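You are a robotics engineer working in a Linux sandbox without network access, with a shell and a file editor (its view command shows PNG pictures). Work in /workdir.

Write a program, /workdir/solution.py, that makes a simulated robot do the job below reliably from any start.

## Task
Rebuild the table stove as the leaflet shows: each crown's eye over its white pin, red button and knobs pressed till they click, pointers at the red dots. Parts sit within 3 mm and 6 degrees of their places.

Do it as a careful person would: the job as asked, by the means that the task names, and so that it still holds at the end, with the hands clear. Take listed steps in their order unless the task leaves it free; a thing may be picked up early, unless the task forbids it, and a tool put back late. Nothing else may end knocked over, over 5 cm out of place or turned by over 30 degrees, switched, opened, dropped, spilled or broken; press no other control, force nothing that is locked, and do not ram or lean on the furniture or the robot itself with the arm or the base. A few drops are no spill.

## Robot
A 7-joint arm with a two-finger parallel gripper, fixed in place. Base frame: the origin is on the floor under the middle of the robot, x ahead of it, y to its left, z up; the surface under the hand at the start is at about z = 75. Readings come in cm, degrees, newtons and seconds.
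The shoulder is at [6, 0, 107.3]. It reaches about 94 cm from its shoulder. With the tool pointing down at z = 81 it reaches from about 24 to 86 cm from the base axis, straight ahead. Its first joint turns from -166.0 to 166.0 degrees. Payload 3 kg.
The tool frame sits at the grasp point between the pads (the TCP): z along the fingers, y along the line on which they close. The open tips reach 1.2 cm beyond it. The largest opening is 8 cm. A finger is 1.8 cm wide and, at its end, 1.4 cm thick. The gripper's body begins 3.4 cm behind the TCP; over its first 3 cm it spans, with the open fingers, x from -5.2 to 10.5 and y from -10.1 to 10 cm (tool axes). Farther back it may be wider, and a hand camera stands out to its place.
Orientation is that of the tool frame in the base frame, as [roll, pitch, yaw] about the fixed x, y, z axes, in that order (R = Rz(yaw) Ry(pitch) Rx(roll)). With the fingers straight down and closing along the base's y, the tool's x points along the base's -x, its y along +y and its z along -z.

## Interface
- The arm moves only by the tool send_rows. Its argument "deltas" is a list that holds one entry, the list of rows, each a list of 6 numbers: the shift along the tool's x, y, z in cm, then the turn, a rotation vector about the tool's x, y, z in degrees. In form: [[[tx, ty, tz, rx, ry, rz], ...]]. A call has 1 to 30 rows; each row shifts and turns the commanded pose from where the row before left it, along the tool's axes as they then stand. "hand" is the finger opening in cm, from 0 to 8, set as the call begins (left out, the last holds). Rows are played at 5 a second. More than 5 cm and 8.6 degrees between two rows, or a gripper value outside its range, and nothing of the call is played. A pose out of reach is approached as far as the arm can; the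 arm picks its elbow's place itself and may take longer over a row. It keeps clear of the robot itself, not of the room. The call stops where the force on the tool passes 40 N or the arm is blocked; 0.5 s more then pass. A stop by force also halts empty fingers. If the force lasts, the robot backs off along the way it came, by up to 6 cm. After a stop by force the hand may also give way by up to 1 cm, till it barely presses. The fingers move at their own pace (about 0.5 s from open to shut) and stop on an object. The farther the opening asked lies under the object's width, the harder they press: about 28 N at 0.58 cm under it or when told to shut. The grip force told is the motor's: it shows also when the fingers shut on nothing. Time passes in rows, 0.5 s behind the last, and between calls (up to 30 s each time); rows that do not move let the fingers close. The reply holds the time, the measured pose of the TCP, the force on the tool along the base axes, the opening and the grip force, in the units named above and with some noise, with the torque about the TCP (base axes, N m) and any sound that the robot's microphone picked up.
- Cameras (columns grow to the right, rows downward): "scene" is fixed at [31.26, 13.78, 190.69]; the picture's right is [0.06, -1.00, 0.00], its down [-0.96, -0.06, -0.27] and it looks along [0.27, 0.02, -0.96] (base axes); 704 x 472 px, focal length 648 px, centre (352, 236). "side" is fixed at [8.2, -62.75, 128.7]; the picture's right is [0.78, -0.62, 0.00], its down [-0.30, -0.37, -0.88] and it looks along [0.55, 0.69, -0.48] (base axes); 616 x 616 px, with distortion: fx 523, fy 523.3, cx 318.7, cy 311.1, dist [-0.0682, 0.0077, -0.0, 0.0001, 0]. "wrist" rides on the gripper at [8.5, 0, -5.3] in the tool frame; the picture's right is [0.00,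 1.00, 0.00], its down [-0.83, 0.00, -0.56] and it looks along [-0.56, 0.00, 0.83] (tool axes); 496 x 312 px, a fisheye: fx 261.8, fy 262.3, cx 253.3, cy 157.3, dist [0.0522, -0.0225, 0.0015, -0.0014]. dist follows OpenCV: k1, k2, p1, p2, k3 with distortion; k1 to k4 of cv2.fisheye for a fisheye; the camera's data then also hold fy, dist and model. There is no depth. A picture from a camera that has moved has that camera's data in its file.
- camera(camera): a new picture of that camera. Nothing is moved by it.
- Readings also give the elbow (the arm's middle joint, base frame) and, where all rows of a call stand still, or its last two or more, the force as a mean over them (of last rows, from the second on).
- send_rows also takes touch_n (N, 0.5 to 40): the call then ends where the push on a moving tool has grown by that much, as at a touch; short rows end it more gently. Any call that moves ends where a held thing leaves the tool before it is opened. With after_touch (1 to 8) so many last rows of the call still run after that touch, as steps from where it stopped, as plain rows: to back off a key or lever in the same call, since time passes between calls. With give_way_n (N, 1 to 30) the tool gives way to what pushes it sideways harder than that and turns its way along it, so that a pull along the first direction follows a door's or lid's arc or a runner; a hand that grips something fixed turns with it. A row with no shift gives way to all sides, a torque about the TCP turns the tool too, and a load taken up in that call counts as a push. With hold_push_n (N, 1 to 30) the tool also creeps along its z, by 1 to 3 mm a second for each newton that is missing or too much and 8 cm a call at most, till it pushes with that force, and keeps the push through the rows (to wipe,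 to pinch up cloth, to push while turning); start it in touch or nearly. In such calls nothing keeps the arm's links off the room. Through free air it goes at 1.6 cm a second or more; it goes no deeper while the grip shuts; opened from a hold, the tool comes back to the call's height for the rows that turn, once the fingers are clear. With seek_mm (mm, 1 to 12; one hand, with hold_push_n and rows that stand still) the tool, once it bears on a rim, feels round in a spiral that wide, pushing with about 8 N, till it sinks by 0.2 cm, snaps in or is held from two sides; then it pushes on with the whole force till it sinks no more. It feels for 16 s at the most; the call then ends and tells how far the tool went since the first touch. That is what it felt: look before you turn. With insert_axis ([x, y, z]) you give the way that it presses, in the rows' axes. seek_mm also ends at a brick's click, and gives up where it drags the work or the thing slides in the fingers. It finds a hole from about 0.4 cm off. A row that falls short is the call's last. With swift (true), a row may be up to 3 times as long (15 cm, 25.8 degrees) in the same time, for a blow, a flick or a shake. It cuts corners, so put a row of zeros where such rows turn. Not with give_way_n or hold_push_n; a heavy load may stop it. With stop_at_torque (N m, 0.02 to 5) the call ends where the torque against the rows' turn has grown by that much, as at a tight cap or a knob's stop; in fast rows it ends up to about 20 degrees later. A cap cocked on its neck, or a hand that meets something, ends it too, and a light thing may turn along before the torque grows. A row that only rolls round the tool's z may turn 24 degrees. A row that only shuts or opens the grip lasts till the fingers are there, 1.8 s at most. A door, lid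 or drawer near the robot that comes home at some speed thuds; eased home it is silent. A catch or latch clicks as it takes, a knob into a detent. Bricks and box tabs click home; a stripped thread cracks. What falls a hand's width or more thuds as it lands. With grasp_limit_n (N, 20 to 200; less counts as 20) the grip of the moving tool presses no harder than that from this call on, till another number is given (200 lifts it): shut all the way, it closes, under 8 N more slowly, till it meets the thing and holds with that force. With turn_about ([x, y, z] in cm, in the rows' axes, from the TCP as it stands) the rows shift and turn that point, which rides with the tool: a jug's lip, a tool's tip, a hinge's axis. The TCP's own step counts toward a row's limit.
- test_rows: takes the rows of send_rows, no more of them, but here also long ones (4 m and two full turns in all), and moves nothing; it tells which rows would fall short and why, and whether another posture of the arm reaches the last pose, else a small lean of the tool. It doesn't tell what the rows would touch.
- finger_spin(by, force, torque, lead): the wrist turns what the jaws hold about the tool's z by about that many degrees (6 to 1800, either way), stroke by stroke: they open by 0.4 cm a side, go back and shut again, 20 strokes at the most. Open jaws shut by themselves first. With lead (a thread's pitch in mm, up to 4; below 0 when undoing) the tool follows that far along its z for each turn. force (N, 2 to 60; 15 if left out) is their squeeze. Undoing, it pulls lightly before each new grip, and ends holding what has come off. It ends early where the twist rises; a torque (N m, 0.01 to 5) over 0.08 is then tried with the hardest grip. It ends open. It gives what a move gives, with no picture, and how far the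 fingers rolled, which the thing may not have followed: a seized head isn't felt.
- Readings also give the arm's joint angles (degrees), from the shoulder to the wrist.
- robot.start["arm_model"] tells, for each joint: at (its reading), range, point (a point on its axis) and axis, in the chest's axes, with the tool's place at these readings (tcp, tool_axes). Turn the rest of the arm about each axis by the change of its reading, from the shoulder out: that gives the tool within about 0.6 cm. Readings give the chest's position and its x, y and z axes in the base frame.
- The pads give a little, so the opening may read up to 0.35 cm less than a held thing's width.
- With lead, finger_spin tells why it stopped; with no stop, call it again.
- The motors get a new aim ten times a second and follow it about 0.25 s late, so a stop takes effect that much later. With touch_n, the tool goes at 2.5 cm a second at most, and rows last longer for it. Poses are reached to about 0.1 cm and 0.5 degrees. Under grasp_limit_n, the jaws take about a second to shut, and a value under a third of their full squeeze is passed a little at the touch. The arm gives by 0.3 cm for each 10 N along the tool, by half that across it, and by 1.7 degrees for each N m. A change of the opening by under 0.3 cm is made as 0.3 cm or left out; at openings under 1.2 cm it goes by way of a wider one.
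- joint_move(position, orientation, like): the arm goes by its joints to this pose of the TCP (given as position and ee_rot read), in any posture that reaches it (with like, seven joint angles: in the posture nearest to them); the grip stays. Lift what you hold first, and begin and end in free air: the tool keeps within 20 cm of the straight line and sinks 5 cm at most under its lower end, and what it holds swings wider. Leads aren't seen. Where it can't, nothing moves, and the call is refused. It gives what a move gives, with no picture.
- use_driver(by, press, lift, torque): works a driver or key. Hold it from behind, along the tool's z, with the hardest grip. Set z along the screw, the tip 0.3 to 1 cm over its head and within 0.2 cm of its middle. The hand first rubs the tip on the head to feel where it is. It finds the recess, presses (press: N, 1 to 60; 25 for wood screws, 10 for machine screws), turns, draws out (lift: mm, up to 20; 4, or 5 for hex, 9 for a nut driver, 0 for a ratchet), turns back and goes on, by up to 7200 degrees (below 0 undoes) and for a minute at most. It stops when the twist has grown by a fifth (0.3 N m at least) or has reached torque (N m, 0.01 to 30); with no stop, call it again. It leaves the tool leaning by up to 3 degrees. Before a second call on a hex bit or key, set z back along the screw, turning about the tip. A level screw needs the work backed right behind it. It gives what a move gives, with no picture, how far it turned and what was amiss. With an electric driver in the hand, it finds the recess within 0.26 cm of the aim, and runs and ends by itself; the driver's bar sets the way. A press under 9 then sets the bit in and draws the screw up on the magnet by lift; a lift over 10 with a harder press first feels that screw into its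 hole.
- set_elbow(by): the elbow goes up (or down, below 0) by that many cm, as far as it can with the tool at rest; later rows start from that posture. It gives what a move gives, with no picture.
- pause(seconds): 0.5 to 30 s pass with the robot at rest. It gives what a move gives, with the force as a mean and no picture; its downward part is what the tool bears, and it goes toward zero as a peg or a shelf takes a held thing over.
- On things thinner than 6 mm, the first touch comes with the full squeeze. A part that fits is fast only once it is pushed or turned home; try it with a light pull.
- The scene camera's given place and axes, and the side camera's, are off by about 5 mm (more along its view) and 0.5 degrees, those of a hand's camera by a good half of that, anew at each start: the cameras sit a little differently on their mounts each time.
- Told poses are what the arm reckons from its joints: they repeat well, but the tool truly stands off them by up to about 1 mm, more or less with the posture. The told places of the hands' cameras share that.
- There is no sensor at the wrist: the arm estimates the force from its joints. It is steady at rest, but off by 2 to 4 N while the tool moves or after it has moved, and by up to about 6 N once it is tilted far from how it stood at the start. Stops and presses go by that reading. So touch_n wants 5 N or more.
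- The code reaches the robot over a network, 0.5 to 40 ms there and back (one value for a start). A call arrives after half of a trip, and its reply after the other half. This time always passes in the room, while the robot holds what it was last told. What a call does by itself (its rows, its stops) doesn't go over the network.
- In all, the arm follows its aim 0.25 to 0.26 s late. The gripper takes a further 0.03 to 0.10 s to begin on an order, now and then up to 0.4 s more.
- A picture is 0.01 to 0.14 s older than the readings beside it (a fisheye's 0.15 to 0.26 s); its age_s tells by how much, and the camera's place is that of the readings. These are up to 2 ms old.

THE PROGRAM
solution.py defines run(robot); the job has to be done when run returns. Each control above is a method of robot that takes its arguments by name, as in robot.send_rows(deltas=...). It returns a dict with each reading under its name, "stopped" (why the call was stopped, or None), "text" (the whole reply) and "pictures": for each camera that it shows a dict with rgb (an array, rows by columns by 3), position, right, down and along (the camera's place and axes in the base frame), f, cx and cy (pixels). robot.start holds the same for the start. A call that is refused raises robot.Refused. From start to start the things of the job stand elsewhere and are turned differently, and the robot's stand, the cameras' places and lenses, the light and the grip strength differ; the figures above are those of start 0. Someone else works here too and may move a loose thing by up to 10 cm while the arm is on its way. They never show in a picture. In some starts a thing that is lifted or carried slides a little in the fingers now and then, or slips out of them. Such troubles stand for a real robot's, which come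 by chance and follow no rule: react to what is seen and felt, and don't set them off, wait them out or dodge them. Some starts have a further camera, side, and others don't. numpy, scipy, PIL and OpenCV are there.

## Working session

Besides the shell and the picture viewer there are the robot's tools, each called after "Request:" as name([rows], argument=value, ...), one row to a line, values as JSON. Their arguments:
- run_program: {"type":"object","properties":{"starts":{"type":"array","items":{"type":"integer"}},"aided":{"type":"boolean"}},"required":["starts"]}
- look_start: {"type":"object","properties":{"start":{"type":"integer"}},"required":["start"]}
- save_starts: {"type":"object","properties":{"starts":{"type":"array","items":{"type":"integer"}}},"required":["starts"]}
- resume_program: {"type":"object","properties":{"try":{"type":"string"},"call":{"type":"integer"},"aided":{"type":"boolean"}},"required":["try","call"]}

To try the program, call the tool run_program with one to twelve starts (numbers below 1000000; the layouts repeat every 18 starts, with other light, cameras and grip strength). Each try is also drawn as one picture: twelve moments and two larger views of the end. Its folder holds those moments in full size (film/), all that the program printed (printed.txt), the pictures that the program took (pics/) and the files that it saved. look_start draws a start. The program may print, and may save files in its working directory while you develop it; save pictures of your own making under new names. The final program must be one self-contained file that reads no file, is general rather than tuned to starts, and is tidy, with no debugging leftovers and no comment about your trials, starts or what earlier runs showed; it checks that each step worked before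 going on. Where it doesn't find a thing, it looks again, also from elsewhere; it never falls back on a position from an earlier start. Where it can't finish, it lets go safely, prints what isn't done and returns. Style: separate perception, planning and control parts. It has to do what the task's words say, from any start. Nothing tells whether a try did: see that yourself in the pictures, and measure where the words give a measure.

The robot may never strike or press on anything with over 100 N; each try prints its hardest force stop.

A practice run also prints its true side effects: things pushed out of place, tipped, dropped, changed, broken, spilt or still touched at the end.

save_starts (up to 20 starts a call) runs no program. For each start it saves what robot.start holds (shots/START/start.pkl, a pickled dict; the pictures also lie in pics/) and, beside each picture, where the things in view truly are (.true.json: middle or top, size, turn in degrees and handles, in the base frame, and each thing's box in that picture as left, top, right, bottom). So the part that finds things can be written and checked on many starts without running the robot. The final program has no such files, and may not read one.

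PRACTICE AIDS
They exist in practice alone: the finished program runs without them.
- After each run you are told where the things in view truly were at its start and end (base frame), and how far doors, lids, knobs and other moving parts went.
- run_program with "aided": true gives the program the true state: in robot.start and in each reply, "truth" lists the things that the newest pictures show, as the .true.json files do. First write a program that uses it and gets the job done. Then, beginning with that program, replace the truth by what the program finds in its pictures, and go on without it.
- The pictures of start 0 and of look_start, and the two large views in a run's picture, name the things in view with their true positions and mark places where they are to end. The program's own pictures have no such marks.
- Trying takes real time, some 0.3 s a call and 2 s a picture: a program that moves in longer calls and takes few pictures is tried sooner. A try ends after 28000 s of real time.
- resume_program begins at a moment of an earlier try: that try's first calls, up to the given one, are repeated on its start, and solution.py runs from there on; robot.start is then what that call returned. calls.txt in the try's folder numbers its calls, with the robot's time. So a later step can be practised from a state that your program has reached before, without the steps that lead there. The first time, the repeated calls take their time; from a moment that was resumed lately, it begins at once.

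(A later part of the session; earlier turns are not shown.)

```bash
cd /workdir && cat src/c_camera.py src/e_planning.py
```

```text
# ============================================================================
# Perception: pictures, and fitting a model's edges to them
# ============================================================================

GAMMA = 2.2
EDGE_NOISE = 0.6
FINE = (5, 3.5, 2.5, 2, 1.5)  # pixels within which edges are sought, round by round
COARSE, SWEEPING = (6, 5, 4, 3, 2, 1.5), (14, 10, 7, *FINE)
GREY_AND_HUES = np.array([[1 / 3, 0.6, 0.35], [1 / 3, 0.0, -0.7], [1 / 3, -0.6, 0.35]], np.float32)


class View:
    """A picture, the camera that took it, and what is known to block it."""

    def __init__(self, picture, correction=None):
        self.rgb = np.asarray(picture["rgb"], np.float32)
        self.told = pose(picture["position"],
                         Rotation.from_matrix(np.column_stack(
                             [picture["right"], picture["down"], picture["along"]])).as_matrix())
        self.place(self.told if correction is None else self.told @ correction)
        self.focal = np.array([picture["f"], picture.get("fy", picture["f"])])
        self.centre = np.array([picture["cx"], picture["cy"]]) - 0.5
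        self.fisheye = picture.get("model") == "fisheye"
        dist = np.r_[picture.get("dist", []), np.zeros(5)]
        self.radial = dist[:4] if self.fisheye else np.r_[dist[[0, 1, 4]], 0]
        self.blockers, self.veil, self.fields = [], None, {}
        self.signal = cv2.GaussianBlur((self.rgb / 255) ** GAMMA, (0, 0), 0.7) @ GREY_AND_HUES
        grey = cv2.GaussianBlur(self.rgb.mean(2), (0, 0), 0.7)
        self.grain = float(np.median(np.abs(np.diff(grey, axis=1)))) + 0.15

    def place(self, frame):
        self.frame, self.back, self.eye = frame, inverse(frame), frame[:3, 3]

    def behind(self, bodies):
        """The same view with further bodies, as (model, pose), in the way."""
        view = copy.copy(self)
        view.blockers = [*self.blockers, *bodies]
        return view

    def veiled(self, mask):
        """The same view with the masked pixels counting as hidden."""
        view = copy.copy(self)
        view.veil = mask
        return view

    def distortion(self, radius):
        s, k = radius * radius, self.radial
        return 1 + s * (k[0] + s * (k[1] + s * (k[2] + s * k[3])))

    def project(self, points):
        p = carry(self.back, points)
        aside = np.hypot(p[..., 0], p[..., 1]) + 1e-9
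        angle = np.arctan2(aside, p[..., 2])
        radius = np.minimum(angle, 1.5) if self.fisheye else np.tan(np.minimum(angle, 0.96))
        return p[..., :2] * (radius * self.distortion(radius) / aside)[..., None] * self.focal + self.centre

    def at_level(self, pixels, level):
        """The points at a height that the pixels show."""
        offset = (np.asarray(pixels) - self.centre) / self.focal
        radius = seen = np.linalg.norm(offset, axis=-1, keepdims=True)
        for _ in range(6):
            radius = seen / self.distortion(radius)
        angle = radius if self.fisheye else np.arctan(radius)
        rays = np.concatenate([unit(offset) * np.sin(angle), np.cos(angle)], axis=-1) @ self.frame[:3, :3].T
        return self.eye + rays * (level - self.eye[2]) / np.minimum(rays[..., 2:], -0.05)

    def contains(self, pixels, margin=4):
        size = np.array(self.rgb.shape[1::-1])
        return ((pixels > margin) & (pixels < size - 1 - margin)).all(axis=-1)

    def pick(self, image, points):
        """The values of an image, as large as the picture, where the points appear."""
        columns, rows = np.round(self.project(points)).astype(int).T
        return image[rows, columns]

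    def sees(self, points):
        seen = self.contains(self.project(points))
        if self.veil is not None:
            seen[seen] = ~self.pick(self.veil, points[seen])
        for model, T in self.blockers:
            if seen.any():
                back = inverse(T)
                seen[seen] = ~model.hides(carry(back, points[seen]), carry(back, self.eye))
        return seen

    def pixel_size(self, point):
        return np.linalg.norm(point - self.eye) / self.focal[0]

    def brush(self, size):
        """A round kernel that is about `size` cm wide on the table in the middle of the picture."""
        width = 2 * max(1, round(size / 2 / self.pixel_size(self.at_level(self.centre, TABLE_LEVEL)))) + 1
        return cv2.getStructuringElement(cv2.MORPH_ELLIPSE, (width, width))

    def field(self, stride):
        """Edge directions at every stride-th pixel, as complex numbers of doubled angle."""
        if stride not in self.fields:
            image = cv2.GaussianBlur(self.rgb, (0, 0), 0.6 * stride)[::stride, ::stride] @ GREY_AND_HUES
            gx, gy = (cv2.Sobel(image, cv2.CV_32F, dx, 1 - dx) / 8 for dx in (1, 0))
            z = ((gx + 1j * gy) ** 2).sum(2)
            z /= np.abs(z) + (2.0 + self.grain / stride) ** 2
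            self.fields[stride] = cv2.GaussianBlur(z.real, (0, 0), 0.6) + 1j * cv2.GaussianBlur(z.imag, (0, 0), 0.6)
        return self.fields[stride]


def sample(image, pixels):
    pixels = np.asarray(pixels, np.float32)
    return cv2.remap(image, pixels, None, cv2.INTER_CUBIC, borderMode=cv2.BORDER_REPLICATE)


class Outline:
    """The edges that a model at pose T shows in a view."""

    def __init__(self, model, T, view, spacing=2.5):
        eye = carry(inverse(T), view.eye)
        e = model.edges(eye, spacing * view.pixel_size(T[:3, 3]))
        lifted = e[:, :3] + 0.02 * e[:, 6:9] + 0.03 * unit(eye - e[:, :3])
        seen = ~model.hides(lifted, eye)
        self.whole = max(1.0, e[seen, 10].sum())
        seen[seen] = view.sees(carry(T, lifted[seen]))
        self.view, e = view, e[seen]
        self.points, self.tone, self.trust = e[:, :3], e[:, 9], e[:, 10]
        pixels = self.pixels(T)
        along, out = (view.project(carry(T, self.points + 0.01 * e[:, k:k + 3])) - pixels for k in (3, 6))
        self.normal = unit(along[:, ::-1] * [1, -1])
        self.normal *= np.where((self.normal * out).sum(1) < 0, -1, 1)[:, None]
        self.merit, self.target = np.zeros(len(e)), pixels
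        self.links = [(np.linalg.norm(pixels[k:] - pixels[:-k], axis=1) < (k + 0.6) * spacing)
                      & ((self.normal[k:] * self.normal[:-k]).sum(1) > 0.96) for k in (1, 2)]

    def pool(self, values):
        """Average each sample's values with those of its neighbours along the edge."""
        total, count = values.copy(), np.ones(len(values))
        for k, linked in enumerate(self.links, 1):
            total[k:][linked] += values[:-k][linked]
            total[:-k][linked] += values[k:][linked]
            count[k:] += linked
            count[:-k] += linked
        return total / count[:, None, None], count[:, None]

    def pixels(self, T):
        return self.view.project(carry(T, self.points))

    def search(self, T, reach):
        """Find the picture's edge across each sample, up to `reach` pixels away."""
        if len(self.points) == 0:
            return self
        offsets = np.arange(-reach - 1.5, reach + 1.51, 0.5)
        pixels, along = self.pixels(T), self.normal[:, ::-1] * [1, -1]
        line = pixels[:, None] + offsets[:, None] * self.normal[:, None]
        left, mid, right = (sample(self.view.signal, line + s * along[:, None]) for s in (-1, 0, 1))
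        (profile, count), (across, _) = self.pool((left + mid + right) / 3), self.pool(left - right)
        slope = profile[:, 2:] - profile[:, :-2]
        size = np.linalg.norm(slope, axis=2)
        skew = np.linalg.norm(across, axis=2)[:, 1:-1] / 2
        level = np.maximum(profile[:, 1:-1, 0], 0.002)
        grey = 255 * level ** (1 / GAMMA)
        contrast = size * grey / (GAMMA * level) / (2 * self.view.grain / np.sqrt(count) + 0.012 * grey)
        merit = contrast ** 2 / (1 + contrast ** 2) * size ** 2 / (size ** 2 + 4 * skew ** 2 + 1e-6)
        merit *= np.where(slope[:, :, 0] * self.tone[:, None] > 0.3 * size, 0.15, 1.0)
        before, at, after = size[:, :-2], size[:, 1:-1], size[:, 2:]
        merit = merit[:, 1:-1] * ((at >= before) & (at > after))
        where = offsets[2:-2] + 0.25 * (before - after) / np.minimum(before - 2 * at + after, -1e-6)
        best = np.argmax(merit * contrast[:, 1:-1] ** 0.3 * np.exp(-(offsets[2:-2] / reach) ** 2), axis=1)
        rows = np.arange(len(best))
        self.merit = merit[rows, best]
        self.target = pixels + np.where(self.merit > 0, where[rows, best], 0)[:, None] * self.normal
        return self

    def misses(self, T):
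        return ((self.target - self.pixels(T)) * self.normal).sum(1)

    def slopes(self, T, about):
        """Change of each sample's place across its edge with a twist in the model's frame `about`."""
        pixels = self.pixels(T)
        by_shift = np.column_stack([
            ((self.view.project(carry(T, self.points + 0.01 * axis)) - pixels) * self.normal).sum(1)
            for axis in about[:3, :3].T]) / 0.01
        return np.c_[by_shift, np.cross(carry(inverse(about), self.points), by_shift)]

    def weights(self, misses, reach):
        return self.trust * self.merit / (1 + (misses / max(0.6 * reach, 0.8)) ** 2) ** 2 / EDGE_NOISE ** 2

    def agreement(self, T):
        return (self.trust * self.merit * np.exp(-(self.misses(T) / 1.0) ** 2)).sum()


class Fit(NamedTuple):
    pose: np.ndarray
    score: float


def by_score(fits):
    return sorted(fits, key=lambda f: -f.score)


def leeway(x, y, z, roll, pitch, yaw):
    """Standard deviations of a pose, in cm and degrees."""
    return np.r_[x, y, z, np.radians([roll, pitch, yaw])]


def rate(model, T, views, least=0.35):
    """Share of the model's visible edges that the pictures confirm."""
    outlines = [Outline(model, T, view).search(T, 1.5) for view in views]
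    seen = max(sum(o.trust.sum() for o in outlines), least * min(o.whole for o in outlines))
    return sum(o.agreement(T) for o in outlines) / seen


def share_in_sight(model, T, views):
    """The largest share of a model's edges that one of the views could show."""
    return max(o.trust.sum() / o.whole for o in (Outline(model, T, view) for view in views))


def fit(model, guess, views, slack, about=np.eye(4), reaches=FINE, least=0.35):
    """Move the model, within `slack` of the guess, till its edges lie on those of the pictures."""
    guess, about = rigid(guess), rigid(about)
    T, back = guess, inverse(about)
    for reach in reaches:
        outlines = [Outline(model, T, view).search(T, reach) for view in views]
        slopes = np.vstack([o.slopes(T, about) for o in outlines])
        for _ in range(2):
            misses = [o.misses(T) for o in outlines]
            weighted = slopes.T * np.concatenate([o.weights(m, reach) for o, m in zip(outlines, misses)])
            strain = untwist(back @ inverse(guess) @ T @ about) / slack ** 2
            pull = weighted @ np.concatenate(misses) - strain
            T = T @ about @ twist(np.linalg.solve(weighted @ slopes + np.diag(slack ** -2.0), pull)) @ back
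    return Fit(T, rate(model, T, views, least))


def match(model, T, view, span, stride=1, peaks=1):
    """Slide the model's outline up to `span` cm over the picture; list the best places."""
    outline = Outline(model, T, view, 2.5 * stride)
    if len(outline.points) == 0:
        return [Fit(T, 0.0)]
    reach = math.ceil(span / view.pixel_size(T[:3, 3]) / stride)
    windows = sliding_window_view(np.pad(view.field(stride), reach + 1), (2 * reach + 1,) * 2)
    columns, rows = np.round(outline.pixels(T) / stride).astype(int).T + 1
    weights = outline.trust * (outline.normal @ [1, -1j]) ** 2 / max(outline.trust.sum(), 0.6 * outline.whole)
    scores = np.tensordot(weights.astype(np.complex64), windows[rows, columns], 1).real.copy()
    rows, columns = np.nonzero(scores >= cv2.dilate(scores, np.ones((9, 9))))
    best = np.argsort(-scores[rows, columns])[:peaks]
    places = view.at_level(view.project(T[:3, 3]) + (np.c_[columns, rows][best] - reach) * stride, T[2, 3])
    return [Fit(pose(place, T[:3, :3]), float(score)) for place, score in zip(places, scores[rows, columns][best])]


def triangulate(matches, views):
    """The point nearest to each view's line of sight to its match."""
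    normal, pull = np.zeros((3, 3)), np.zeros(3)
    for (T, score), view in zip(matches, views):
        ray = unit(T[:3, 3] - view.eye)
        across = (np.eye(3) - np.outer(ray, ray) + 0.05 * np.outer(UP, UP)) * max(score, 0.01) ** 2
        normal, pull = normal + across, pull + across @ T[:3, 3]
    return np.linalg.solve(normal, pull)


def best_fits(model, guesses, views, span, slack, stride=1, keep=4, **options):
    """Match each guess, fit the most promising ones and return them, the best first."""
    matched = []
    for guess in guesses:
        matches = [match(model, guess, view, span, stride)[0] for view in views]
        matched.append(Fit(pose(triangulate(matches, views), guess[:3, :3]), sum(m.score for m in matches)))
    return by_score(fit(model, T, views, slack, **options) for T, _ in by_score(matched)[:keep])
# ============================================================================
# Planning: postures, clearances, viewpoints, grasps and paths
# ============================================================================

DOWN = pose(rotation=np.diag([-1.0, 1.0, -1.0]))
UPPER_ARM, FOREARM, FOREARM_KINK = 32.66, 39.28, 12.1
WRIST_BACK, WRIST_ASIDE, WRIST_RADIUS = 20.7, 8.8, 6.5
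ROLL_LIMITS = (-209, 119)
TRAVEL_MARGIN = 1.5
ROW_SHIFT, ROW_TURN = 4.0, 8.0
CARRY_SHIFT, DESCENT_SHIFT = 2.5, 1.2  # shorter rows with a part in the hand, and on the way down


def penalty(value, limit, easy):
    """Nothing on the easy side, rising to 1 at the limit, and endless beyond it."""
    share = (value - easy) / (limit - easy)
    return math.inf if share > 1 else max(share, 0.0) ** 2


def lean_and_heading(tool):
    """Split the tool's orientation into a lean from the vertical and the heading of its camera."""
    axis = np.cross(-UP, tool[:3, 2])
    lean = unit(axis) * math.radians(angle_between(-UP, tool[:3, 2]))
    return lean, yaw_of(twist(np.r_[0, 0, 0, -lean]) @ tool @ DOWN)


class Posture:
    """The arm with its elbow up and the tool at a given pose."""

    def __init__(self, shoulder, tool):
        axis = tool[:3, 2]
        flange = tool[:3, 3] - WRIST_BACK * axis
        outward = unit((flange - shoulder) * [1, 1, 0])
        aside = outward
        for _ in range(4):
            self.wrist = flange - WRIST_ASIDE * aside
            line = self.wrist - shoulder
            self.reach = np.linalg.norm(line)
            cosine = (self.reach ** 2 + FOREARM ** 2 - UPPER_ARM ** 2) / (2 * self.reach * FOREARM)
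            pitch = math.asin(line[2] / self.reach) - math.acos(min(cosine, 1.0)) - math.radians(FOREARM_KINK)
            forearm = unit(line * [1, 1, 0]) * math.cos(pitch) + UP * math.sin(pitch)
            aside = unit(forearm - axis * (forearm @ axis))
        self.bend = angle_between(forearm, axis)
        self.swivel = angle_between(aside, outward - axis * (outward @ axis))
< truncated lines 306-330 >
...ud.min(0), cloud.max(0)) for cloud in self.clouds]

    @staticmethod
    def cells(points):
        return tuple(np.clip(np.round(points[:, :2]).astype(int) + 120, 0, 240).T)

    def relief(self):
        """For each square centimetre, the height of the tallest thing near it."""
        heights = np.full((241, 241), TABLE_LEVEL + 3.5, np.float32)
        np.maximum.at(heights, self.cells(self.things), self.things[:, 2])
        return cv2.dilate(heights, np.ones((7, 7)))

    def rise_needed(self, points):
        """How far the points have to go up to pass over what is under them."""
        return (self.relief[self.cells(points)] + TRAVEL_MARGIN - points[:, 2]).max()

    def clearances(self, model, T):
        """Distances, up to 1.5 cm, between a model at pose T and each thing near it."""
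        points = carry(T, cloud_of(model, 3.0))
        found = [body.distance(carry(inverse(B), points), 1.5).min() for body, B in self.bulky]
        low, high, back = points.min(0) - 1.5, points.max(0) + 1.5, inverse(T)
        for cloud, (least, most) in zip(self.clouds, self.extents):
            if (least < high).all() and (most > low).all():
                near = cloud[((cloud > low) & (cloud < high)).all(1)]
                found.append(model.distance(carry(back, near), 1.5).min(initial=1.5))
        return found

    def arm_clearances(self, tool):
        wrist = Posture(self.shoulder, tool).wrist[None]
        return [*self.clearances(PALM, tool),
                *(body.distance(carry(inverse(B), wrist), 9)[0] - WRIST_RADIUS for body, B in self.bulky)]

    def is_free(self, tool, opening, margin):
        return min(self.arm_clearances(tool) + self.clearances(fingers(round(opening, 1)), tool)) > margin

    def cost(self, tool, opening, least=0.1):
        """Grows as the hand gets near things; the fingers may come as near as `least`."""
        cost = sum(penalty(c, 0.25, 1.2) for c in self.arm_clearances(tool))
        if cost < math.inf:
            cost += sum(penalty(c, least, 0.7) for c in self.clearances(fingers(round(opening, 1)), tool)) / 2
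        return cost


def backed_off(tool, distance):
    """The tool drawn back as steeply as it can without moving across its fingers."""
    across = tool[:3, 1]
    return pose(unit(UP - across * across[2]) * distance) @ tool


def viewpoints(room, mount, point, distance, tilts, heading):
    """Tool poses from which the wrist camera looks at a point from different sides, one for each tilt."""
    stove_back = inverse(room.stove)
    around = carry(stove_back, point + 2.0 * np.array([q[:3, 0] for q in QUARTERS]))
    aim = inverse(pose(carry(mount, (0, -1.0, distance))))
    chosen = []
    for wanted in tilts:
        options = []
        for azimuth, tilt in itertools.product(range(0, 360, 15), {wanted, wanted + 12, wanted + 24, wanted - 12}):
            tool = pose(point) @ turn("z", azimuth) @ turn("y", -tilt) @ DOWN @ aim
            apart = min([abs(wrap(azimuth - other)) for other, _ in chosen], default=180)
            cost = (Posture(room.shoulder, tool).cost + abs(tilt - wanted) / 20
                    + 3 * penalty(apart, 0, 90) + abs(wrap(azimuth - heading)) / 400)
            if cost < math.inf:
                cost += 4 * STOVE_BODY.hides(around, carry(stove_back @ tool, mount[:3, 3])).mean()
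                options.append((cost, azimuth, tool))
        for _, azimuth, tool in sorted(options, key=lambda option: option[0]):
            if room.is_free(tool, 8.0, 1.4):
                chosen.append((azimuth, tool))
                heading = azimuth
                break
    return [tool for _, tool in chosen]


class Grasp(NamedTuple):
    """The tool's pose in a part's frame, as the fingers close and once the part hangs in them."""
    take: np.ndarray
    hold: np.ndarray
    width: float
    opening: float
    cost: float


class Plan(NamedTuple):
    """A grasp, and the one of a part's twin poses that it is meant for."""
    grasp: Grasp
    source: np.ndarray


def pinch(frame, tip, tilt, width, gap_each_side, cost=0.0):
    """Pads that close along the frame's y on its z axis, the middle of their tips at height `tip`."""
    tool = frame @ shift(z=tip) @ turn("y", tilt) @ DOWN @ shift(z=-1.2)
    return Grasp(tool, tool, width, width + 2 * gap_each_side, cost + (tilt / 30) ** 2)


def ring_grasps():
    """Pinches on the sloping wall; once lifted, the wall lies flat against the pads."""
    for flip, (lean, tip, cost) in itertools.product((0, 180), ((15, 0.8, 0.0), (7, 0.72, 0.3), (0, 0.7, 0.6))):
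        take = shift(0, -5.55, tip) @ turn("x", lean) @ turn("z", flip) @ DOWN @ shift(z=-1.2)
        hold = shift(0, -5.89, 1.86) @ turn("x", 29) @ turn("z", flip) @ DOWN
        yield Grasp(take, hold, 0.15, 2.2, cost)


def support_grasps():
    """Pinches on the corner of a post and its arm, best with the camera over the support."""
    for flip, tilt in itertools.product((0, 180), range(-36, 37, 6)):
        corner = QUARTERS[0] @ shift(6.55 + 0.015 * tilt * (1 if flip else -1)) @ turn("z", flip)
        yield pinch(corner, 2.75 + abs(tilt) / 80, tilt, 0.68, 0.7, 1.0 if flip else 0.0)


def crown_grasps(kind):
    """Pinches across the crown, clear of its eye and best with the eye in the camera's sight."""
    eye = Model(kind.model.solids[1:]).skin(0.3)
    for angle, tilt in itertools.product(range(0, 360, 5), range(-36, 37, 4)):
        grasp = pinch(turn("z", angle), 1.15, tilt, 2 * kind.radius, 0.4, 0.3 * (0 < angle < 180))
        clearance = fingers(grasp.width).distance(carry(inverse(grasp.take), eye), 1.0).min()
        if clearance > 0.15:
            yield grasp._replace(cost=grasp.cost + penalty(clearance, 0.15, 0.7))


def lid_grasps(kind):
    return (pinch(np.eye(4), 0.78, tilt, 2 * kind.radius, 0.5) for tilt in range(-28, 29, 4))


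def knob_grasps():
    """Pinches on the bar: across it or, failing that, along it."""
    for angle, tilt in itertools.product(range(0, 360, 90), range(-30, 31, 6)):
        across = angle % 180 == 90
        yield pinch(turn("z", angle), 1.55, tilt, 1.2 if across else 3.4, 0.6, 0.0 if across else 2.0)


def button_grasps():
    """Pinches across the button; the slanted ones also take it when it lies on its side."""
    return (pinch(np.eye(4), 0.5 + abs(tilt) / 120, tilt, 1.8, 0.6) for tilt in range(-48, 49, 6))


def rim_grasps(kind):
    """Pinches across a small part from any side, for one that has tumbled; the nearer its top the better."""
    core = kind.core.skin(0.35)
    heights = core[np.hypot(*core[:, :2].T) > kind.radius - 0.03, 2]
    waist = shift(z=(heights.min() + heights.max()) / 2)
    angles = range(0, 360, 10) if kind.marks else [0]
    for angle, tilt in itertools.product(angles, range(-180, 180, 6)):
        for aside, depth in ((0, 0.6), (0, 0.3), (0.45, 0.35), (-0.45, 0.35), (0.65, 0.2), (-0.65, 0.2)):
            tool = waist @ turn("z", angle) @ turn("y", tilt) @ DOWN @ shift(aside, 0, depth - 1.2)
            yield Grasp(tool, tool, 2 * kind.radius, 2 * kind.radius + 1.0, 4 + abs(tilt) / 6 + 2 * abs(aside) - depth)


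def with_sidesteps(grasps):
    """The grasps, and the same with the pads moved sideways to get past something close by."""
    return [g._replace(take=g.take @ shift(x), hold=g.hold @ shift(x), cost=g.cost + 3 * abs(x))
            for g in grasps for x in (0, -0.35, 0.35)]


GRASPS = {RING: list(ring_grasps()), SUPPORT: list(support_grasps()),
          KNOB: with_sidesteps(knob_grasps()), BUTTON: with_sidesteps(button_grasps()),
          **{kind: list(crown_grasps(kind)) for kind in (LARGE_CROWN, SMALL_CROWN)},
          **{kind: with_sidesteps(lid_grasps(kind)) for kind in (LARGE_LID, SMALL_LID)}}


def twins(kind, T):
    """The poses in which a part looks as it does at T."""
    return [T @ turn("z", angle) for angle in range(0, 360, kind.period or 10)]


def release_opening(grasp):
    return max(grasp.width + 0.9, 1.3)


def easiest(room, poses, grip, opening, bound=math.inf, least=0.1):
    """The cost of the easiest of a part's poses for a hand at `grip`, and that pose."""
    options = sorted(((Posture(room.shoulder, T @ grip).cost, T) for T in poses), key=lambda option: option[0])
    best = None
    for cost, T in options:
        if cost >= bound:
            break
        cost += room.cost(T @ grip, opening, least)
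        if cost < bound:
            above = backed_off(T @ grip, 4.0)
            cost += room.cost(above, opening) + Posture(room.shoulder, above).cost
        if cost < bound:
            bound, best = cost, T
    return (math.inf, None) if best is None else (bound, best)


def plan_release(room, kind, targets, grasp, bound=math.inf):
    """The easiest of the target poses to let a part go in, and its cost."""
    least = -0.45 if kind is RING else 0.05
    return easiest(room, targets, grasp.hold, release_opening(grasp), bound, least)


def plan_grasp(room, part, targets=None, shunned=(), least=0.1):
    """The easiest way to take a part and, if there are target poses, to bring it to one of them."""
    kind, bound, best = part.kind, math.inf, None
    tumbled = targets is None and not kind.wide and lean_of(part.pose) > 25
    sources = np.array(twins(kind, part.pose))
    for grasp in sorted([*GRASPS[kind], *(rim_grasps(kind) if tumbled else ())], key=lambda g: g.cost):
        if grasp.cost >= bound:
            break
        tools = sources @ grasp.take
        handy = (tools[:, 2, 2] < -0.5) & (np.abs(tools[:, 2, 1]) < (0.2 if tumbled else 0.7))
        poses = [T for T, tool in zip(sources[handy], tools[handy])
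                 if not any(distance < 2 and angle < 12 for distance, angle in (gap(tool, s) for s in shunned))]
        cost, source = easiest(room, poses, grasp.take, grasp.opening, bound - grasp.cost, least)
        if source is not None and targets is not None:
            cost += plan_release(room, kind, targets, grasp, bound - grasp.cost - cost)[0]
        if cost < math.inf:
            bound, best = grasp.cost + cost, Plan(grasp, source)
    return best


def free_spots(workplace, room, part):
    """Level, empty places in easy reach where a part can be set down, the nearest first."""
    rim = (part.kind.radius + 2) * np.array([T[:3, 0] for T in QUARTERS])
    spots = []
    for spot in workplace.spots(3.0):
        levels, on_board = workplace.ground(spot + rim), carry(inverse(workplace.board), spot)
        if (np.ptp(levels) < 0.1 and 40 < np.linalg.norm((spot - room.shoulder)[:2]) < 68
                and -30 < on_board[1] < 10 and abs(on_board[0]) < 45):
            space = np.linalg.norm(room.things[::7, :2] - spot[:2], axis=1).min() - part.kind.radius
            if space > 3:
                crowding = 4 * max(0.0, 10 - space)
                spots.append((crowding + np.linalg.norm(spot - part.middle), shift(*spot[:2], levels[0])))
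    return [spot for _, spot in sorted(spots, key=lambda entry: entry[0])]


def plan_set_down(room, kind, grasp, spots):
    """The pose over one of the spots in which a held part is let go, as low and upright as can be."""
    ways = itertools.product(range(0, 121, 10), (0.0, 0.5, 2.0))
    for lean, drop in sorted(ways, key=lambda way: way[0] + 15 * way[1]):
        leans = [twist(np.r_[0, 0, 0, grasp.hold[:3, 1] * math.radians(angle)]) for angle in (lean, -lean)]
        tipped = min(leans, key=lambda T: (T @ grasp.hold)[2, 2]) @ pose(-kind.middle)
        raised = shift(z=drop - carry(tipped, kind.cloud)[:, 2].min()) @ tipped
        for spot in spots:
            _, resting = plan_release(room, kind, [spot @ turn("z", yaw) @ raised for yaw in range(0, 360, 15)], grasp)
            if resting is not None:
                return resting
    return None


def straight(start, goal, step=ROW_SHIFT, step_turn=ROW_TURN):
    """Poses along a straight line, one for each row."""
    distance, angle = gap(start, goal)
    count = max(1, math.ceil(distance / step - 0.05), math.ceil(angle / step_turn - 0.05))
    return [blend(start, goal, (k + 1) / count) for k in range(count)]


def sweep(shoulder, start, roll, goal, step=ROW_SHIFT):
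    """Poses from start to goal that turn the hand the way round that its last joint allows."""
    (lean0, heading0), (lean1, heading1) = lean_and_heading(start), lean_and_heading(goal)
    first, last = Posture(shoulder, start), Posture(shoulder, goal)
    wanted = wrap(last.bearing - first.bearing) - (last.roll - roll)
    swing = wanted + wrap(heading1 - heading0 - wanted)
    angle = abs(swing) + math.degrees(np.linalg.norm(lean1 - lean0))
    count = max(1, math.ceil(gap(start, goal)[0] / step), math.ceil(angle / ROW_TURN))
    return [twist(np.r_[start[:3, 3] + s * (goal[:3, 3] - start[:3, 3]), lean0 + s * (lean1 - lean0)])
            @ turn("z", heading0 + s * swing) @ DOWN for s in np.arange(1, count + 1) / count]


def through(poses, step):
    """Poses along straight lines from each of the given ones to the next."""
    return [T for A, B in zip(poses, poses[1:]) for T in straight(A, B, step)]


def route(room, start, roll, goal, opening, load=None):
    """Legs that rise, cross over what is in the way and come down to the goal; None if there is no way.

    `load` holds the points of a held part in the tool's frame.  The empty hand crosses above
    everything; a part is carried slowly and no higher than it needs to be.
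    """
    points = np.vstack([cloud_of(PALM, 3.0), cloud_of(fingers(round(opening, 1)), 3.0), *([] if load is None else [load])])
    step = ROW_SHIFT if load is None else CARRY_SHIFT
    direct, hub = [start, *sweep(room.shoulder, start, roll, goal, 0.9 * step)], carry(room.board, (0, -10, 0))
    bulge = np.sqrt(np.abs(np.sin(np.linspace(0, np.pi, len(direct)))))
    for extra, detour in itertools.product((0, 8), (0, 0.25, 0.5, 0.9)):
        path = [shift(*(detour * share * (hub - T[:3, 3])[:2])) @ T for T, share in zip(direct, bulge)]
        levels = np.array([T[2, 3] + room.rise_needed(carry(T, points)) for T in path])
        if load is None:
            levels = np.maximum(levels, [room.top + TRAVEL_MARGIN - (points @ T[2, :3]).min() for T in path])
        levels = np.minimum(np.maximum.accumulate(levels), np.maximum.accumulate(levels[::-1])[::-1])
        levels = maximum_filter1d(levels, 3) + extra
        path = [shift(z=max(0.0, level - T[2, 3])) @ T for T, level in zip(path, levels)]
        if all(27 < Posture(room.shoulder, T).reach < 71.2 and room.is_free(T, opening, 0.8) for T in path[1:-1]):
            legs = [straight(start, path[0], step), through(path, step), straight(path[-1], goal, DESCENT_SHIFT)]
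            return [leg for leg, begin in zip(legs, (start, path[0], path[-1])) if max(gap(begin, leg[-1])) > 0.3]
    return None


def drawn_in(bearing, roll=0.0):
    """A pose high and near to the robot, clear of everything on the table."""
    return turn("z", bearing) @ shift(44, 0, 112) @ turn("z", -roll) @ DOWN
```

```bash
cd /workdir && sed -n 40,75p src/e_planning.py; cat src/f_control.py
```

```text
            pitch = math.asin(line[2] / self.reach) - math.acos(min(cosine, 1.0)) - math.radians(FOREARM_KINK)
            forearm = unit(line * [1, 1, 0]) * math.cos(pitch) + UP * math.sin(pitch)
            aside = unit(forearm - axis * (forearm @ axis))
        self.bend = angle_between(forearm, axis)
        self.swivel = angle_between(aside, outward - axis * (outward @ axis))
        roll = math.degrees(math.atan2(aside @ tool[:3, 1], -aside @ tool[:3, 0]))
        self.roll = wrap(roll - np.mean(ROLL_LIMITS)) + np.mean(ROLL_LIMITS)
        self.bearing = math.degrees(math.atan2(outward[1], outward[0]))
        self.cost = (penalty(self.reach, 70.7, 68.0) + penalty(self.reach, 28, 36)
                     + penalty(self.bend, 14, 30) + penalty(self.swivel, 60, 25)
                     + penalty(self.roll, ROLL_LIMITS[0] + 10, ROLL_LIMITS[0] + 35)
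                     + penalty(self.roll, ROLL_LIMITS[1] - 10, ROLL_LIMITS[1] - 35))


class Room:
    """What the hand has to keep clear of."""

    FENCE = Model([Box((-90, -25, -5), (-61, 60, 90)), Box((61, -25, -5), (90, 60, 90)),
                   Box((-90, 36, -5), (90, 60, 90))])

    def __init__(self, workplace, shoulder, *without):
        self.shoulder, self.board, self.stove = shoulder, workplace.board, workplace.stove
        self.bulky = [(TABLE, np.eye(4)), (STOVE_BODY, self.stove), (BOARD, self.board),
                      (self.FENCE, self.board), (LEAFLET, workplace.leaflet)]
        things = [carry(T, cloud_of(model, 0.7 if model is STOVE_BODY else 0.35))
                  for model, T in workplace.bodies(*without)]
        self.things = np.vstack(things)
        self.top = self.things[:, 2].max()
        self.clouds = [*things, carry(workplace.leaflet, cloud_of(LEAFLET, 1.0))]
        self.extents = [(cloud.min(0), cloud.max(0)) for cloud in self.clouds]

    @staticmethod
    def cells(points):
        return tuple(np.clip(np.round(points[:, :2]).astype(int) + 120, 0, 240).T)

# ============================================================================
# Control: moving, touching and gripping
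# ============================================================================

TOUCH_FORCE, SEEK_FORCE, PRESS_FORCE = 6.0, 10.0, 30.0
CLEAR_LEVEL = TABLE_LEVEL + 23
GIVE = 0.035  # cm by which the arm yields for each newton along the tool


class Setback(Exception):
    """A step did not go as planned."""


class Arm:
    def __init__(self, robot):
        self.robot, self.state = robot, robot.start
        chest = pose(robot.start["chest position"], np.array(robot.start["chest axes"]).T)
        self.shoulder = carry(chest, robot.start["arm_model"]["point"][1])
        self.opening, self.clicks = robot.start["grip_width"], 0

    @property
    def pose(self):
        return pose(self.state["position"], Rotation.from_euler("xyz", self.state["ee_rot"], degrees=True).as_matrix())

    @property
    def roll(self):
        return self.state["joint angles"][6]

    @property
    def elbow_drift(self):
        return abs(self.state["joint angles"][2])

    @property
    def heading(self):
        return lean_and_heading(self.pose)[1]

    @property
    def width(self):
        return self.state["grip_width"]

    @property
    def empty(self):
        """Whether the fingers have met."""
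        return self.width < 0.05

    def play(self, poses, **options):
        """Go through the poses, a row for each; False if the robot stopped on the way."""
        self.opening = options.get("hand", self.opening)
        steps = [untwist(inverse(A) @ B) for A, B in zip([self.pose, *poses], poses)]
        rows = [[*map(float, step[:3]), *map(math.degrees, step[3:])] for step in steps]
        for first in range(0, len(rows), 30):
            self.state = self.robot.send_rows(deltas=[rows[first:first + 30]], **options)
            self.clicks += any(word in str(self.state.get("heard")) for word in ("snap", "click"))
            if self.state["stopped"]:
                return False
        return True

    def follow(self, poses, **options):
        """Go through poses in free air."""
        if not self.play(poses, **options):
            raise Setback(f"the arm was stopped ({self.state['stopped']})")
        distance, angle = gap(self.pose, poses[-1])
        if distance > 1.0 or angle > 4:
            raise Setback("the arm fell short of its goal")

    def settle(self, goal, step=2.0):
        """Go to a pose in free air as exactly as the arm can."""
        self.follow(straight(self.pose, goal, step))
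        distance, angle = gap(self.pose, goal)
        if distance > 0.06 or angle > 0.3:
            self.follow([goal])

    def rise_to(self, level):
        """Go straight up as far towards a level as the arm gets."""
        if self.pose[2, 3] < level - 0.5:
            self.play(straight(self.pose, shift(z=level - self.pose[2, 3]) @ self.pose, CARRY_SHIFT))

    def draw_in(self, bearing):
        """Go by the joints to a pose near the robot, with the elbow straight over the arm."""
        roll = float(np.clip(self.roll, *np.add(ROLL_LIMITS, (30, -30))))
        goal = drawn_in(bearing, roll)
        self.rise_to(CLEAR_LEVEL)
        self.state = self.robot.joint_move(
            position=goal[:3, 3].tolist(), like=[bearing, -30, 0, 142, 0, 68, roll],
            orientation=Rotation.from_matrix(goal[:3, :3]).as_euler("xyz", degrees=True).tolist())
        if gap(self.pose, goal)[0] > 3:
            raise Setback("the arm could not be drawn in")

    def rest(self):
        """Stand still; returns the mean force on the tool."""
        self.play([self.pose] * 3)
        return np.array(self.state.get("mean force", self.state["force"]))

    def grip(self, opening):
        if opening != self.opening:
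            self.play([self.pose] * 4, hand=float(opening))

    def feel(self, way, step, force=TOUCH_FORCE):
        """Move by the vector `way` until something is touched; True if it was."""
        start = self.pose
        return not self.play(straight(start, pose(way) @ start, step), touch_n=force)

    def seek(self, direction):
        """Bear on a rim and feel round in a small spiral till the held part sinks in."""
        axis = self.pose[:3, :3].T @ direction
        self.play([self.pose] * 3, hold_push_n=SEEK_FORCE, seek_mm=3.0, insert_axis=axis.tolist())

    def press_until_click(self, direction, idle):
        """Push harder step by step till a click is heard or the force allowed is reached."""
        for _ in range(12):
            if self.clicks or (idle - self.state["force"]) @ direction > PRESS_FORCE:
                break
            self.play([pose(direction * 0.08 * k) @ self.pose for k in (1, 2)])

    def ease(self, direction, idle):
        """Take the push along a direction off the tool."""
        push = (idle - self.state["force"]) @ direction
        if push > 4:
            self.play([pose(-direction * GIVE * (push - 3)) @ self.pose])


class Cameras:
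    def __init__(self, robot, arm):
        self.robot, self.arm = robot, arm
        self.mount = inverse(arm.pose) @ View(robot.start["pictures"]["wrist"]).told
        self.corrections = {}

    def view(self, name):
        return View(self.robot.camera(camera=name)["pictures"][name], self.corrections.get(name))

    def wrist(self):
        """A wrist picture taken at rest, with the fingers masked out."""
        self.arm.rest()
        return self.view("wrist").behind([(finger_shadow(self.arm.width), self.arm.pose)])
```

```bash
cd /workdir && cat src/g_task.py
```

```text
# ============================================================================
# The job: look, take, carry, seat and check each part in turn
# ============================================================================

ATTEMPTS = 9
ENTRY = {RING: 0.5, LARGE_CROWN: 0.9, SMALL_CROWN: 0.9, LARGE_LID: 0.7, SMALL_LID: 0.7,
         SUPPORT: 0.7, KNOB: 1.4, BUTTON: 1.0}  # height over its seat at which a part begins to engage
CLICKING = (KNOB, BUTTON)
AT_A_GLANCE, ON_CLOSE_LOOK, ON_INSPECTION = (0.26, 0.28, 3.5), (0.32, 0.38, 5.0), (0.4, 0.6, 6.0)


def misplacement(part, stove):
    """How far a part is off its seat: sideways (cm), upwards at its rim (cm) and in turn (degrees)."""
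    error = inverse(stove @ part.seat) @ part.pose
    height = error[2, 3] + part.kind.radius * math.sin(math.radians(min(lean_of(error), 90)))
    twisted = abs(wrap(yaw_of(error), part.kind.period)) if part.kind.period else 0.0
    return np.array([math.hypot(*carry(error, part.kind.middle)[:2]), height, twisted])


class Job:
    def __init__(self, robot):
        self.arm = Arm(robot)
        self.cameras = Cameras(robot, self.arm)
        self.place = Workplace()
        self.first_view = View(robot.start["pictures"]["scene"])
        self.held = self.grasp = self.goal = None
        self.shunned, self.side, self.disturbed = [], -1, False

    # ---- getting about ------------------------------------------------------

    def room(self, *without):
        return Room(self.place, self.arm.shoulder, self.held, *without)

    def travel(self, goal):
        if self.arm.elbow_drift > (75 if self.held else 48):
            self.arm.draw_in(Posture(self.arm.shoulder, self.arm.pose).bearing)
        load = self.held and carry(inverse(self.grasp.hold), cloud_of(self.held.kind.model, 1.0))
        legs = route(self.room(), self.arm.pose, self.arm.roll, goal, self.arm.width, load)
        if legs is None:
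            raise Setback("there is no free way")
        for leg in legs:
            try:
                self.arm.follow(leg)
            finally:
                self.check_grip()

    def park(self):
        """Move the arm out of the scene camera's sight."""
        if self.place.board is None:
            ahead = carry(self.first_view.frame, (0, 0, 110))
            self.arm.draw_in(math.degrees(math.atan2(ahead[1], ahead[0])) + 75 * self.side)
        else:
            self.travel(drawn_in(yaw_of(self.place.board) + 90 + 65 * self.side))

    # ---- looking -------------------------------------------------------------

    def views_of(self, point, distance, tilts):
        """Wrist pictures of a point from different sides, as far as the arm gets there."""
        self.arm.grip(8.0)
        views = []
        for tool in viewpoints(self.room(), self.cameras.mount, point, distance, tilts, self.arm.heading):
            self.travel(tool)
            views.append(self.cameras.wrist())
        return views

    def read_furniture(self, view, stove):
        """Note the stove, the board and the leaflet as a scene picture shows them."""
        board = find_board(view, stove)
        if board.score < CREDIBLE and self.place.board is None:
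            raise Setback("the board is not to be seen")
        if board.score >= CREDIBLE:
            self.place.board = board.pose
        self.place.move_stove(stove)
        leaflet = find_leaflet(view, self.place.board)
        self.place.leaflet = leaflet.pose if leaflet.score > CREDIBLE else leaflet_stand(self.place.board)

    def get_bearings(self):
        """Find the stove, then calibrate both cameras on it."""
        view = self.first_view
        for _ in range(4):
            try:
                stove = find_stove(view)
                if stove.score < CREDIBLE:
                    raise Setback("the stove is not to be seen")
                self.read_furniture(view, stove.pose)
                self.calibrate_wrist_camera()
                self.calibrate_scene_camera()
                return
            except Setback as setback:
                print(f"Looking again: {setback}.")
                self.park()
                self.side = -self.side
                view = self.cameras.view("scene")
        raise Setback("the stove was not found")

    def calibrate_wrist_camera(self):
        views = self.views_of(self.place.stove[:3, 3], 25, (0, -20, 20, 0, 20, -20))
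        if len(views) < 3:
            raise Setback("the stove is out of reach")
        rough = best_fits(FITTINGS, [self.place.stove], views, 3.0, leeway(1, 1, 1, 2, 2, 3), 2, reaches=COARSE)[0]
        stove, correction = calibrate(views, rough.pose)
        if min(rate(FITTINGS, stove, [view]) for view in views) < CREDIBLE:
            raise Setback("the stove is not where it was seen")
        self.cameras.corrections["wrist"] = correction
        self.place.move_stove(stove)

    def calibrate_scene_camera(self):
        self.park()
        view, stove = self.cameras.view("scene"), self.place.stove
        seen = best_fits(FITTINGS, [stove], [view], 2.5, leeway(2, 2, 1.5, 0.01, 0.01, 1))[0]
        if seen.score < CREDIBLE:
            raise Setback("the stove is not where it was seen")
        view.place(stove @ inverse(seen.pose) @ view.frame)
        self.cameras.corrections["scene"] = inverse(view.told) @ view.frame
        self.read_furniture(view, stove)
        self.place.take_stock(view)

    def survey(self):
        """Look over the whole table again; returns the picture."""
        self.park()
        view = self.cameras.view("scene")
        masked = [view.behind(self.place.seated_bodies())]
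        if fit(FITTINGS, self.place.stove, masked, leeway(0.1, 0.1, 0.1, 0.1, 0.1, 0.2), least=0.2).score < CONVINCING:
            self.find_moved_stove(view)
        self.read_furniture(view, self.place.stove)
        self.place.take_stock(view)
        return view

    def find_moved_stove(self, view):
        self.place.move_stove(find_stove(view, self.place.seated_solids()).pose)
        if not self.track_stove(self.views_of(self.place.stove[:3, 3], 30, (0, 0))):
            raise Setback("the stove is not to be seen")

    def track_stove(self, views, about=np.eye(4)):
        """Measure the stove anew, most exactly around a place on it; False if it isn't there."""
        if not views:
            return False
        views = [view.behind(self.place.part_bodies()) for view in views]
        slack = leeway(0.15, 0.15, *((0.1, 0.15, 0.15) if len(views) > 1 else (0.01, 0.02, 0.02)), 0.3)
        found = fit(FITTINGS, self.place.stove, views, slack, about, least=0.1)
        if found.score < CONVINCING:
            found = by_score([found, *best_fits(FITTINGS, [self.place.stove], views, 2.0, leeway(1, 1, 0.4, 2, 2, 3),
                                                about=about, reaches=COARSE, least=0.1)])[0]
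        if found.score >= CREDIBLE:
            self.place.move_stove(found.pose)
        return found.score >= CREDIBLE

    def track_board(self, views, point):
        """Measure the board anew, most exactly around a point."""
        views = [view.behind(self.place.bodies()) for view in views]
        found = fit(BOARD, self.place.board, views, leeway(0.1, 0.1, 0.002, 0.002, 0.002, 0.1),
                    pose(carry(inverse(self.place.board), point)), least=0.05)
        if found.score > CONVINCING:
            self.place.board = found.pose

    def examine(self, part, point):
        """Look closely at a point, from further sides if the part's turn is in doubt; True if it is there."""
        kind, views = part.kind, []
        for tilts in ((0, 0), (-12, -12, -12)):
            views += self.views_of(point, 17 + kind.radius, tilts)
            if not views:
                return False
            self.track_board(views, point)
            masked = [view.behind(self.place.fixed_bodies(part)) for view in views]
            found = find_near(part, point, masked, self.place)
            middle = carry(found.pose, kind.middle)
            if (found.score < CREDIBLE or np.linalg.norm(middle - point) > 7
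                    or any(p.seated and p.kind is kind and p.overlaps(kind, middle) for p in self.place.parts)):
                return False
            self.place.note(part, found.pose)
            if marks_seen(kind, found.pose, masked) > CREDIBLE:
                break
            point = middle
        return True

    def search_views(self):
        """Pictures that between them show the whole table: from either side, then with the wrist camera."""
        yield self.survey()
        self.side = -self.side
        yield self.survey()
        for spot in sorted(self.place.spots(27), key=lambda point: np.linalg.norm(point - self.place.stove[:3, 3])):
            yield from self.views_of(spot, 38, (0,))

    def locate(self, part):
        """Find a loose part: where it was last seen, else wherever a picture suggests; True if found."""
        if part.pose is not None and self.examine(part, part.middle):
            return True
        part.pose, tried = None, []
        for view in self.search_views():
            fresh = distinct([*tried, *self.place.candidates(part, view)], 2.0)[len(tried):]
            for point in fresh[:2]:
                tried.append(point)
                if self.examine(part, point):
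                    return True
        part.pose = None
        return self.examine(part, carry(self.place.stove @ part.seat, part.kind.middle))

    # ---- taking and holding ----------------------------------------------------

    def approach(self, part, plan):
        """Bring the hand over a part and look once more; False if it lies otherwise than planned."""
        grasp, source = plan
        self.arm.grip(grasp.opening)
        self.travel(backed_off(source @ grasp.take, 4.0))
        view = self.cameras.wrist().behind(self.place.fixed_bodies(part))
        found = refit(part.kind, source, [view], leeway(0.12, 0.12, 0.05, 0.4, 0.4, 0.6), grasp.take)
        if found.score < (FAINT + CREDIBLE) / 2:
            raise Setback("it is no longer where it was")
        part.pose = found.pose
        return gap(found.pose, source)[1] < 6

    def take(self, part, targets=None, least=0.1):
        """Pick up a part so that it can be brought to one of the target poses; False if there is no way."""
        for _ in range(3):
            plan = plan_grasp(self.room(part), part, targets, self.shunned, least)
            if plan is None:
                return False
            if self.approach(part, plan):
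                self.close_on(part, plan.grasp)
                self.lift(4.5)
                return True
        raise Setback("it is not clear how it lies")

    def close_on(self, part, grasp):
        goal = part.pose @ grasp.take
        self.arm.settle(backed_off(goal, 2.4))
        for _ in range(2):
            way = goal[:3, 3] - self.arm.pose[:3, 3]
            if np.linalg.norm(way) > 0.25:
                self.arm.feel(way, 0.25, TOUCH_FORCE + 1)
        if gap(self.arm.pose, goal)[0] > 0.35:
            self.shunned.append(goal)
            raise Setback("the hand met something on its way down")
        self.arm.grip(0.0)
        if self.arm.empty or abs(self.arm.width - grasp.width) > (0.8 if part.kind.wide else 0.4):
            raise Setback("the fingers did not close on it")
        self.held, self.grasp, self.shunned = part, grasp, []

    def lift(self, height):
        part = self.held
        stopped = self.arm.feel(height * (part.pose[:3, 2] if lean_of(part.pose) < 5 else UP), 0.5, 2 * TOUCH_FORCE)
        self.check_grip()
        if stopped:
            self.release()
            raise Setback("it does not come away")
        part.clicked = False

    def check_grip(self):
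        """Notice a part that has left the fingers; it is first looked for under the hand."""
        if self.held and (self.arm.empty or self.arm.width < self.grasp.width - 0.9):
            self.held.pose = self.place.flat_on_ground(self.arm.pose @ inverse(self.grasp.hold))
            self.held, self.disturbed = None, True
            raise Setback("it slipped out of the fingers")

    def look_at_hand(self):
        """Measure how the part sits in the fingers; returns the picture."""
        view = self.cameras.wrist()
        self.check_grip()
        found = find_in_hand(self.held.kind, self.arm.pose, self.grasp.hold, view)
        if found.score < FAINT:
            raise Setback("it does not sit in the fingers as it should")
        self.held.pose = found.pose
        self.grasp = self.grasp._replace(hold=inverse(found.pose) @ self.arm.pose)
        return view

    def release(self):
        """Open the fingers where they are and draw them clear."""
        self.held.pose, self.held = self.arm.pose @ inverse(self.grasp.hold), None
        self.arm.grip(release_opening(self.grasp))
        self.arm.follow(straight(self.arm.pose, backed_off(self.arm.pose, 5.5), 1.2))

    def set_down(self):
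        """Stand the held part on a free spot."""
        part, room = self.held, self.room()
        part.pose = self.arm.pose @ inverse(self.grasp.hold)
        resting = plan_set_down(room, part.kind, self.grasp, free_spots(self.place, room, part)[:16:4])
        if resting is None:
            raise Setback("there is no place to set it down")
        self.travel(shift(z=3.0) @ resting @ self.grasp.hold)
        idle = self.arm.rest()
        self.arm.feel(-UP * 3.2, 0.2)
        self.check_grip()
        self.arm.ease(-UP, idle)
        self.release()
        part.pose = self.place.flat_on_ground(part.pose)

    def let_go(self):
        """Get back to an empty, open hand above the work."""
        try:
            self.check_grip()
            if self.held:
                self.disturbed = True
                self.arm.play(straight(self.arm.pose, shift(z=2.5) @ self.arm.pose, 1.0))
                self.set_down()
        except Setback as setback:
            print(f"Letting go: {setback}.")
        if self.held:
            self.arm.feel(-UP * (self.arm.pose[2, 3] - TABLE_LEVEL), 0.4)
            self.held.pose, self.held = self.arm.pose @ inverse(self.grasp.hold), None
        self.arm.grip(min(8.0, max(self.arm.opening, self.arm.width + 1.0, 1.3)))
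        if self.arm.pose[2, 3] < TABLE_LEVEL + 25:
            self.arm.play(straight(self.arm.pose, backed_off(self.arm.pose, 4.0), 1.2))

    # ---- seating ---------------------------------------------------------------

    def seats(self, part):
        return twins(part.kind, self.place.stove @ part.seat)

    def over_seat(self, part, height):
        """The tool's pose that holds the part at a height over its seat."""
        twin = min(self.seats(part), key=lambda T: gap(T, self.goal)[1])
        if not part.kind.period:
            twin = twin @ turn("z", yaw_of(inverse(twin) @ self.goal))
        return twin @ shift(z=height) @ self.grasp.hold

    def bring_to_seat(self, part):
        """Carry the held part over its seat."""
        _, self.goal = plan_release(self.room(), part.kind, self.seats(part), self.grasp)
        if self.goal is None:
            raise Setback("it can't be seated as it is held")
        self.travel(self.over_seat(part, ENTRY[part.kind] + 2.5))

    def line_up(self, part):
        """Hold the part just over its seat, judging both in the same picture."""
        height = ENTRY[part.kind] + 0.7
        for _ in range(6):
            planned = self.grasp.hold
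            if not self.track_stove([self.look_at_hand()], part.seat):
                raise Setback("the stove is not where it was seen")
            distance, angle = gap(self.arm.pose, self.over_seat(part, height))
            if distance < 0.3 and angle < 2:
                return
            if gap(planned, self.grasp.hold)[1] > 8:
                self.bring_to_seat(part)
            else:
                self.arm.settle(self.over_seat(part, height), DESCENT_SHIFT)

    def insert(self, part):
        """Lower the part into its seat by touch; True if it went home."""
        self.arm.settle(self.over_seat(part, ENTRY[part.kind] + 0.3))
        down, home = -self.place.stove[:3, 2], self.over_seat(part, 0.0)[:3, 3]
        idle, self.arm.clicks = self.arm.rest(), 0

        def way_left():
            return (home - self.arm.pose[:3, 3]) @ down

        for force in (TOUCH_FORCE, TOUCH_FORCE + 1):
            if way_left() > 0.2:
                self.arm.feel(down * (way_left() + 0.2), 0.1, force)
        self.check_grip()
        if way_left() > 0.4 and not part.kind.wide:
            self.arm.seek(down)
            self.check_grip()
        done = way_left() < (0.33 if part.kind.wide else 0.4)
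        if done and part.kind in CLICKING:
            self.arm.press_until_click(down, idle)
            done = part.clicked = self.arm.clicks > 0
        self.arm.ease(down, idle)
        return done

    def seat(self, part):
        self.look_at_hand()
        self.bring_to_seat(part)
        for _ in range(4):
            self.line_up(part)
            if self.insert(part):
                self.release()
                return
            self.arm.feel(self.place.stove[:3, 2], 0.4, 2 * TOUCH_FORCE)
            self.arm.settle(self.over_seat(part, ENTRY[part.kind] + 0.7), DESCENT_SHIFT)
        raise Setback("it does not go into its seat")

    # ---- checking ----------------------------------------------------------------

    def sits_well(self, part, views, limits):
        """Judge from pictures whether a part is on its seat, its marks included."""
        kind, views = part.kind, [view.behind(self.place.bodies(part)) for view in views]
        found = fit_turn(kind, self.place.stove @ part.seat, views, leeway(0.3, 0.3, 0.15, 2, 2, 4), pose(kind.middle), 0.15)
        if found.score < CREDIBLE or marks_seen(kind, found.pose, views) < FAINT:
            return False
        part.pose = found.pose
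        return bool((misplacement(part, self.place.stove) < limits).all())

    def passes_close_look(self, part, limits):
        middle = carry(self.place.stove @ part.seat, part.kind.middle)
        views = self.views_of(middle, 17 + part.kind.radius, (0, 0, 0))
        return self.track_stove(views, part.seat) and self.sits_well(part, views, limits)

    def is_home(self, part):
        """Whether a part that counts as loose is on its seat after all, as when it fell onto it."""
        near = (misplacement(part, self.place.stove) < 2 * np.array(ON_CLOSE_LOOK)).all()
        return near and (part.clicked or part.kind not in CLICKING) and self.passes_close_look(part, ON_CLOSE_LOOK)

    def verify(self, part):
        """Check the seating from where the hand is and, in doubt, from more sides."""
        self.arm.grip(8.0)
        views = [self.cameras.wrist()]
        return (self.track_stove(views, part.seat) and self.sits_well(part, views, AT_A_GLANCE)
                or self.passes_close_look(part, ON_CLOSE_LOOK))

    def inspect(self):
        """Look the stove over; a part that no longer sits right counts as loose again."""
        for _ in range(2):
            views = self.views_of(self.place.stove[:3, 3], 28, (0, 0, 0))
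            if self.track_stove(views):
                break
            self.survey()
        else:
            raise Setback("the stove is not to be seen")
        for part in reversed(self.place.parts):
            if part.seated and share_in_sight(part.kind.model, part.pose,
                                              [view.behind(self.place.bodies(part)) for view in views]) > 0.3:
                part.seated = self.sits_well(part, views, ON_INSPECTION) or self.passes_close_look(part, ON_INSPECTION)
        self.disturbed = False

    # ---- the leaflet's steps -----------------------------------------------------

    def move_aside(self, part, least=0.1):
        """Stand a part upright on a free spot; False if there is no way to take it."""
        if not self.take(part, least=least):
            return False
        self.set_down()
        return True

    def make_room(self, part):
        """For a part that can't be seated from where it lies: move it, or else what hems it in."""
        if self.move_aside(part):
            return
        for other in self.place.neighbours(part):
            if plan_grasp(self.room(part, other), part, shunned=self.shunned):
                if self.locate(other) and self.move_aside(other):
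                    return
        self.shunned = []
        if not self.move_aside(part, least=-0.3):
            raise Setback("no grasp is in reach")

    def advance(self, part):
        """Seat a part, or do what has to be done first."""
        found = self.locate(part)
        part.seated = found and self.is_home(part)
        if self.disturbed:
            self.inspect()
        if part is not self.next_part():
            return
        for other in self.place.in_the_way(part):
            other.seated = False
            if self.locate(other) and self.place.on_stove(other.middle):
                self.make_room(other)
                return
        if not found:
            raise Setback("it is not to be seen")
        if not self.take(part, self.seats(part)):
            self.make_room(part)
            return
        self.seat(part)
        part.seated = self.verify(part)
        if not part.seated:
            self.disturbed = True
            raise Setback("it does not sit right")

    def next_part(self):
        return next((part for part in self.place.parts if not part.seated), None)

    def rebuild(self):
        self.get_bearings()
        attempts = collections.Counter()
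        while attempts[part := self.next_part()] < ATTEMPTS:
            attempts[part] += 1
            try:
                if part is None:
                    self.inspect()
                    if self.next_part() is None:
                        return
                else:
                    self.advance(part)
            except Setback as setback:
                print(f"The {part.name if part else 'last look'}: {setback}.")
                self.let_go()
        raise Setback("too many attempts have failed")


def run(robot):
    job = Job(robot)
    try:
        job.rebuild()
        job.park()
    except (Setback, robot.Refused) as setback:
        print(f"Stopped: {setback}.")
        job.let_go()
    missing = [part.name for part in job.place.parts if not part.seated]
    print(f"Not done: {', '.join(missing)}." if missing else "The stove is rebuilt.")
```

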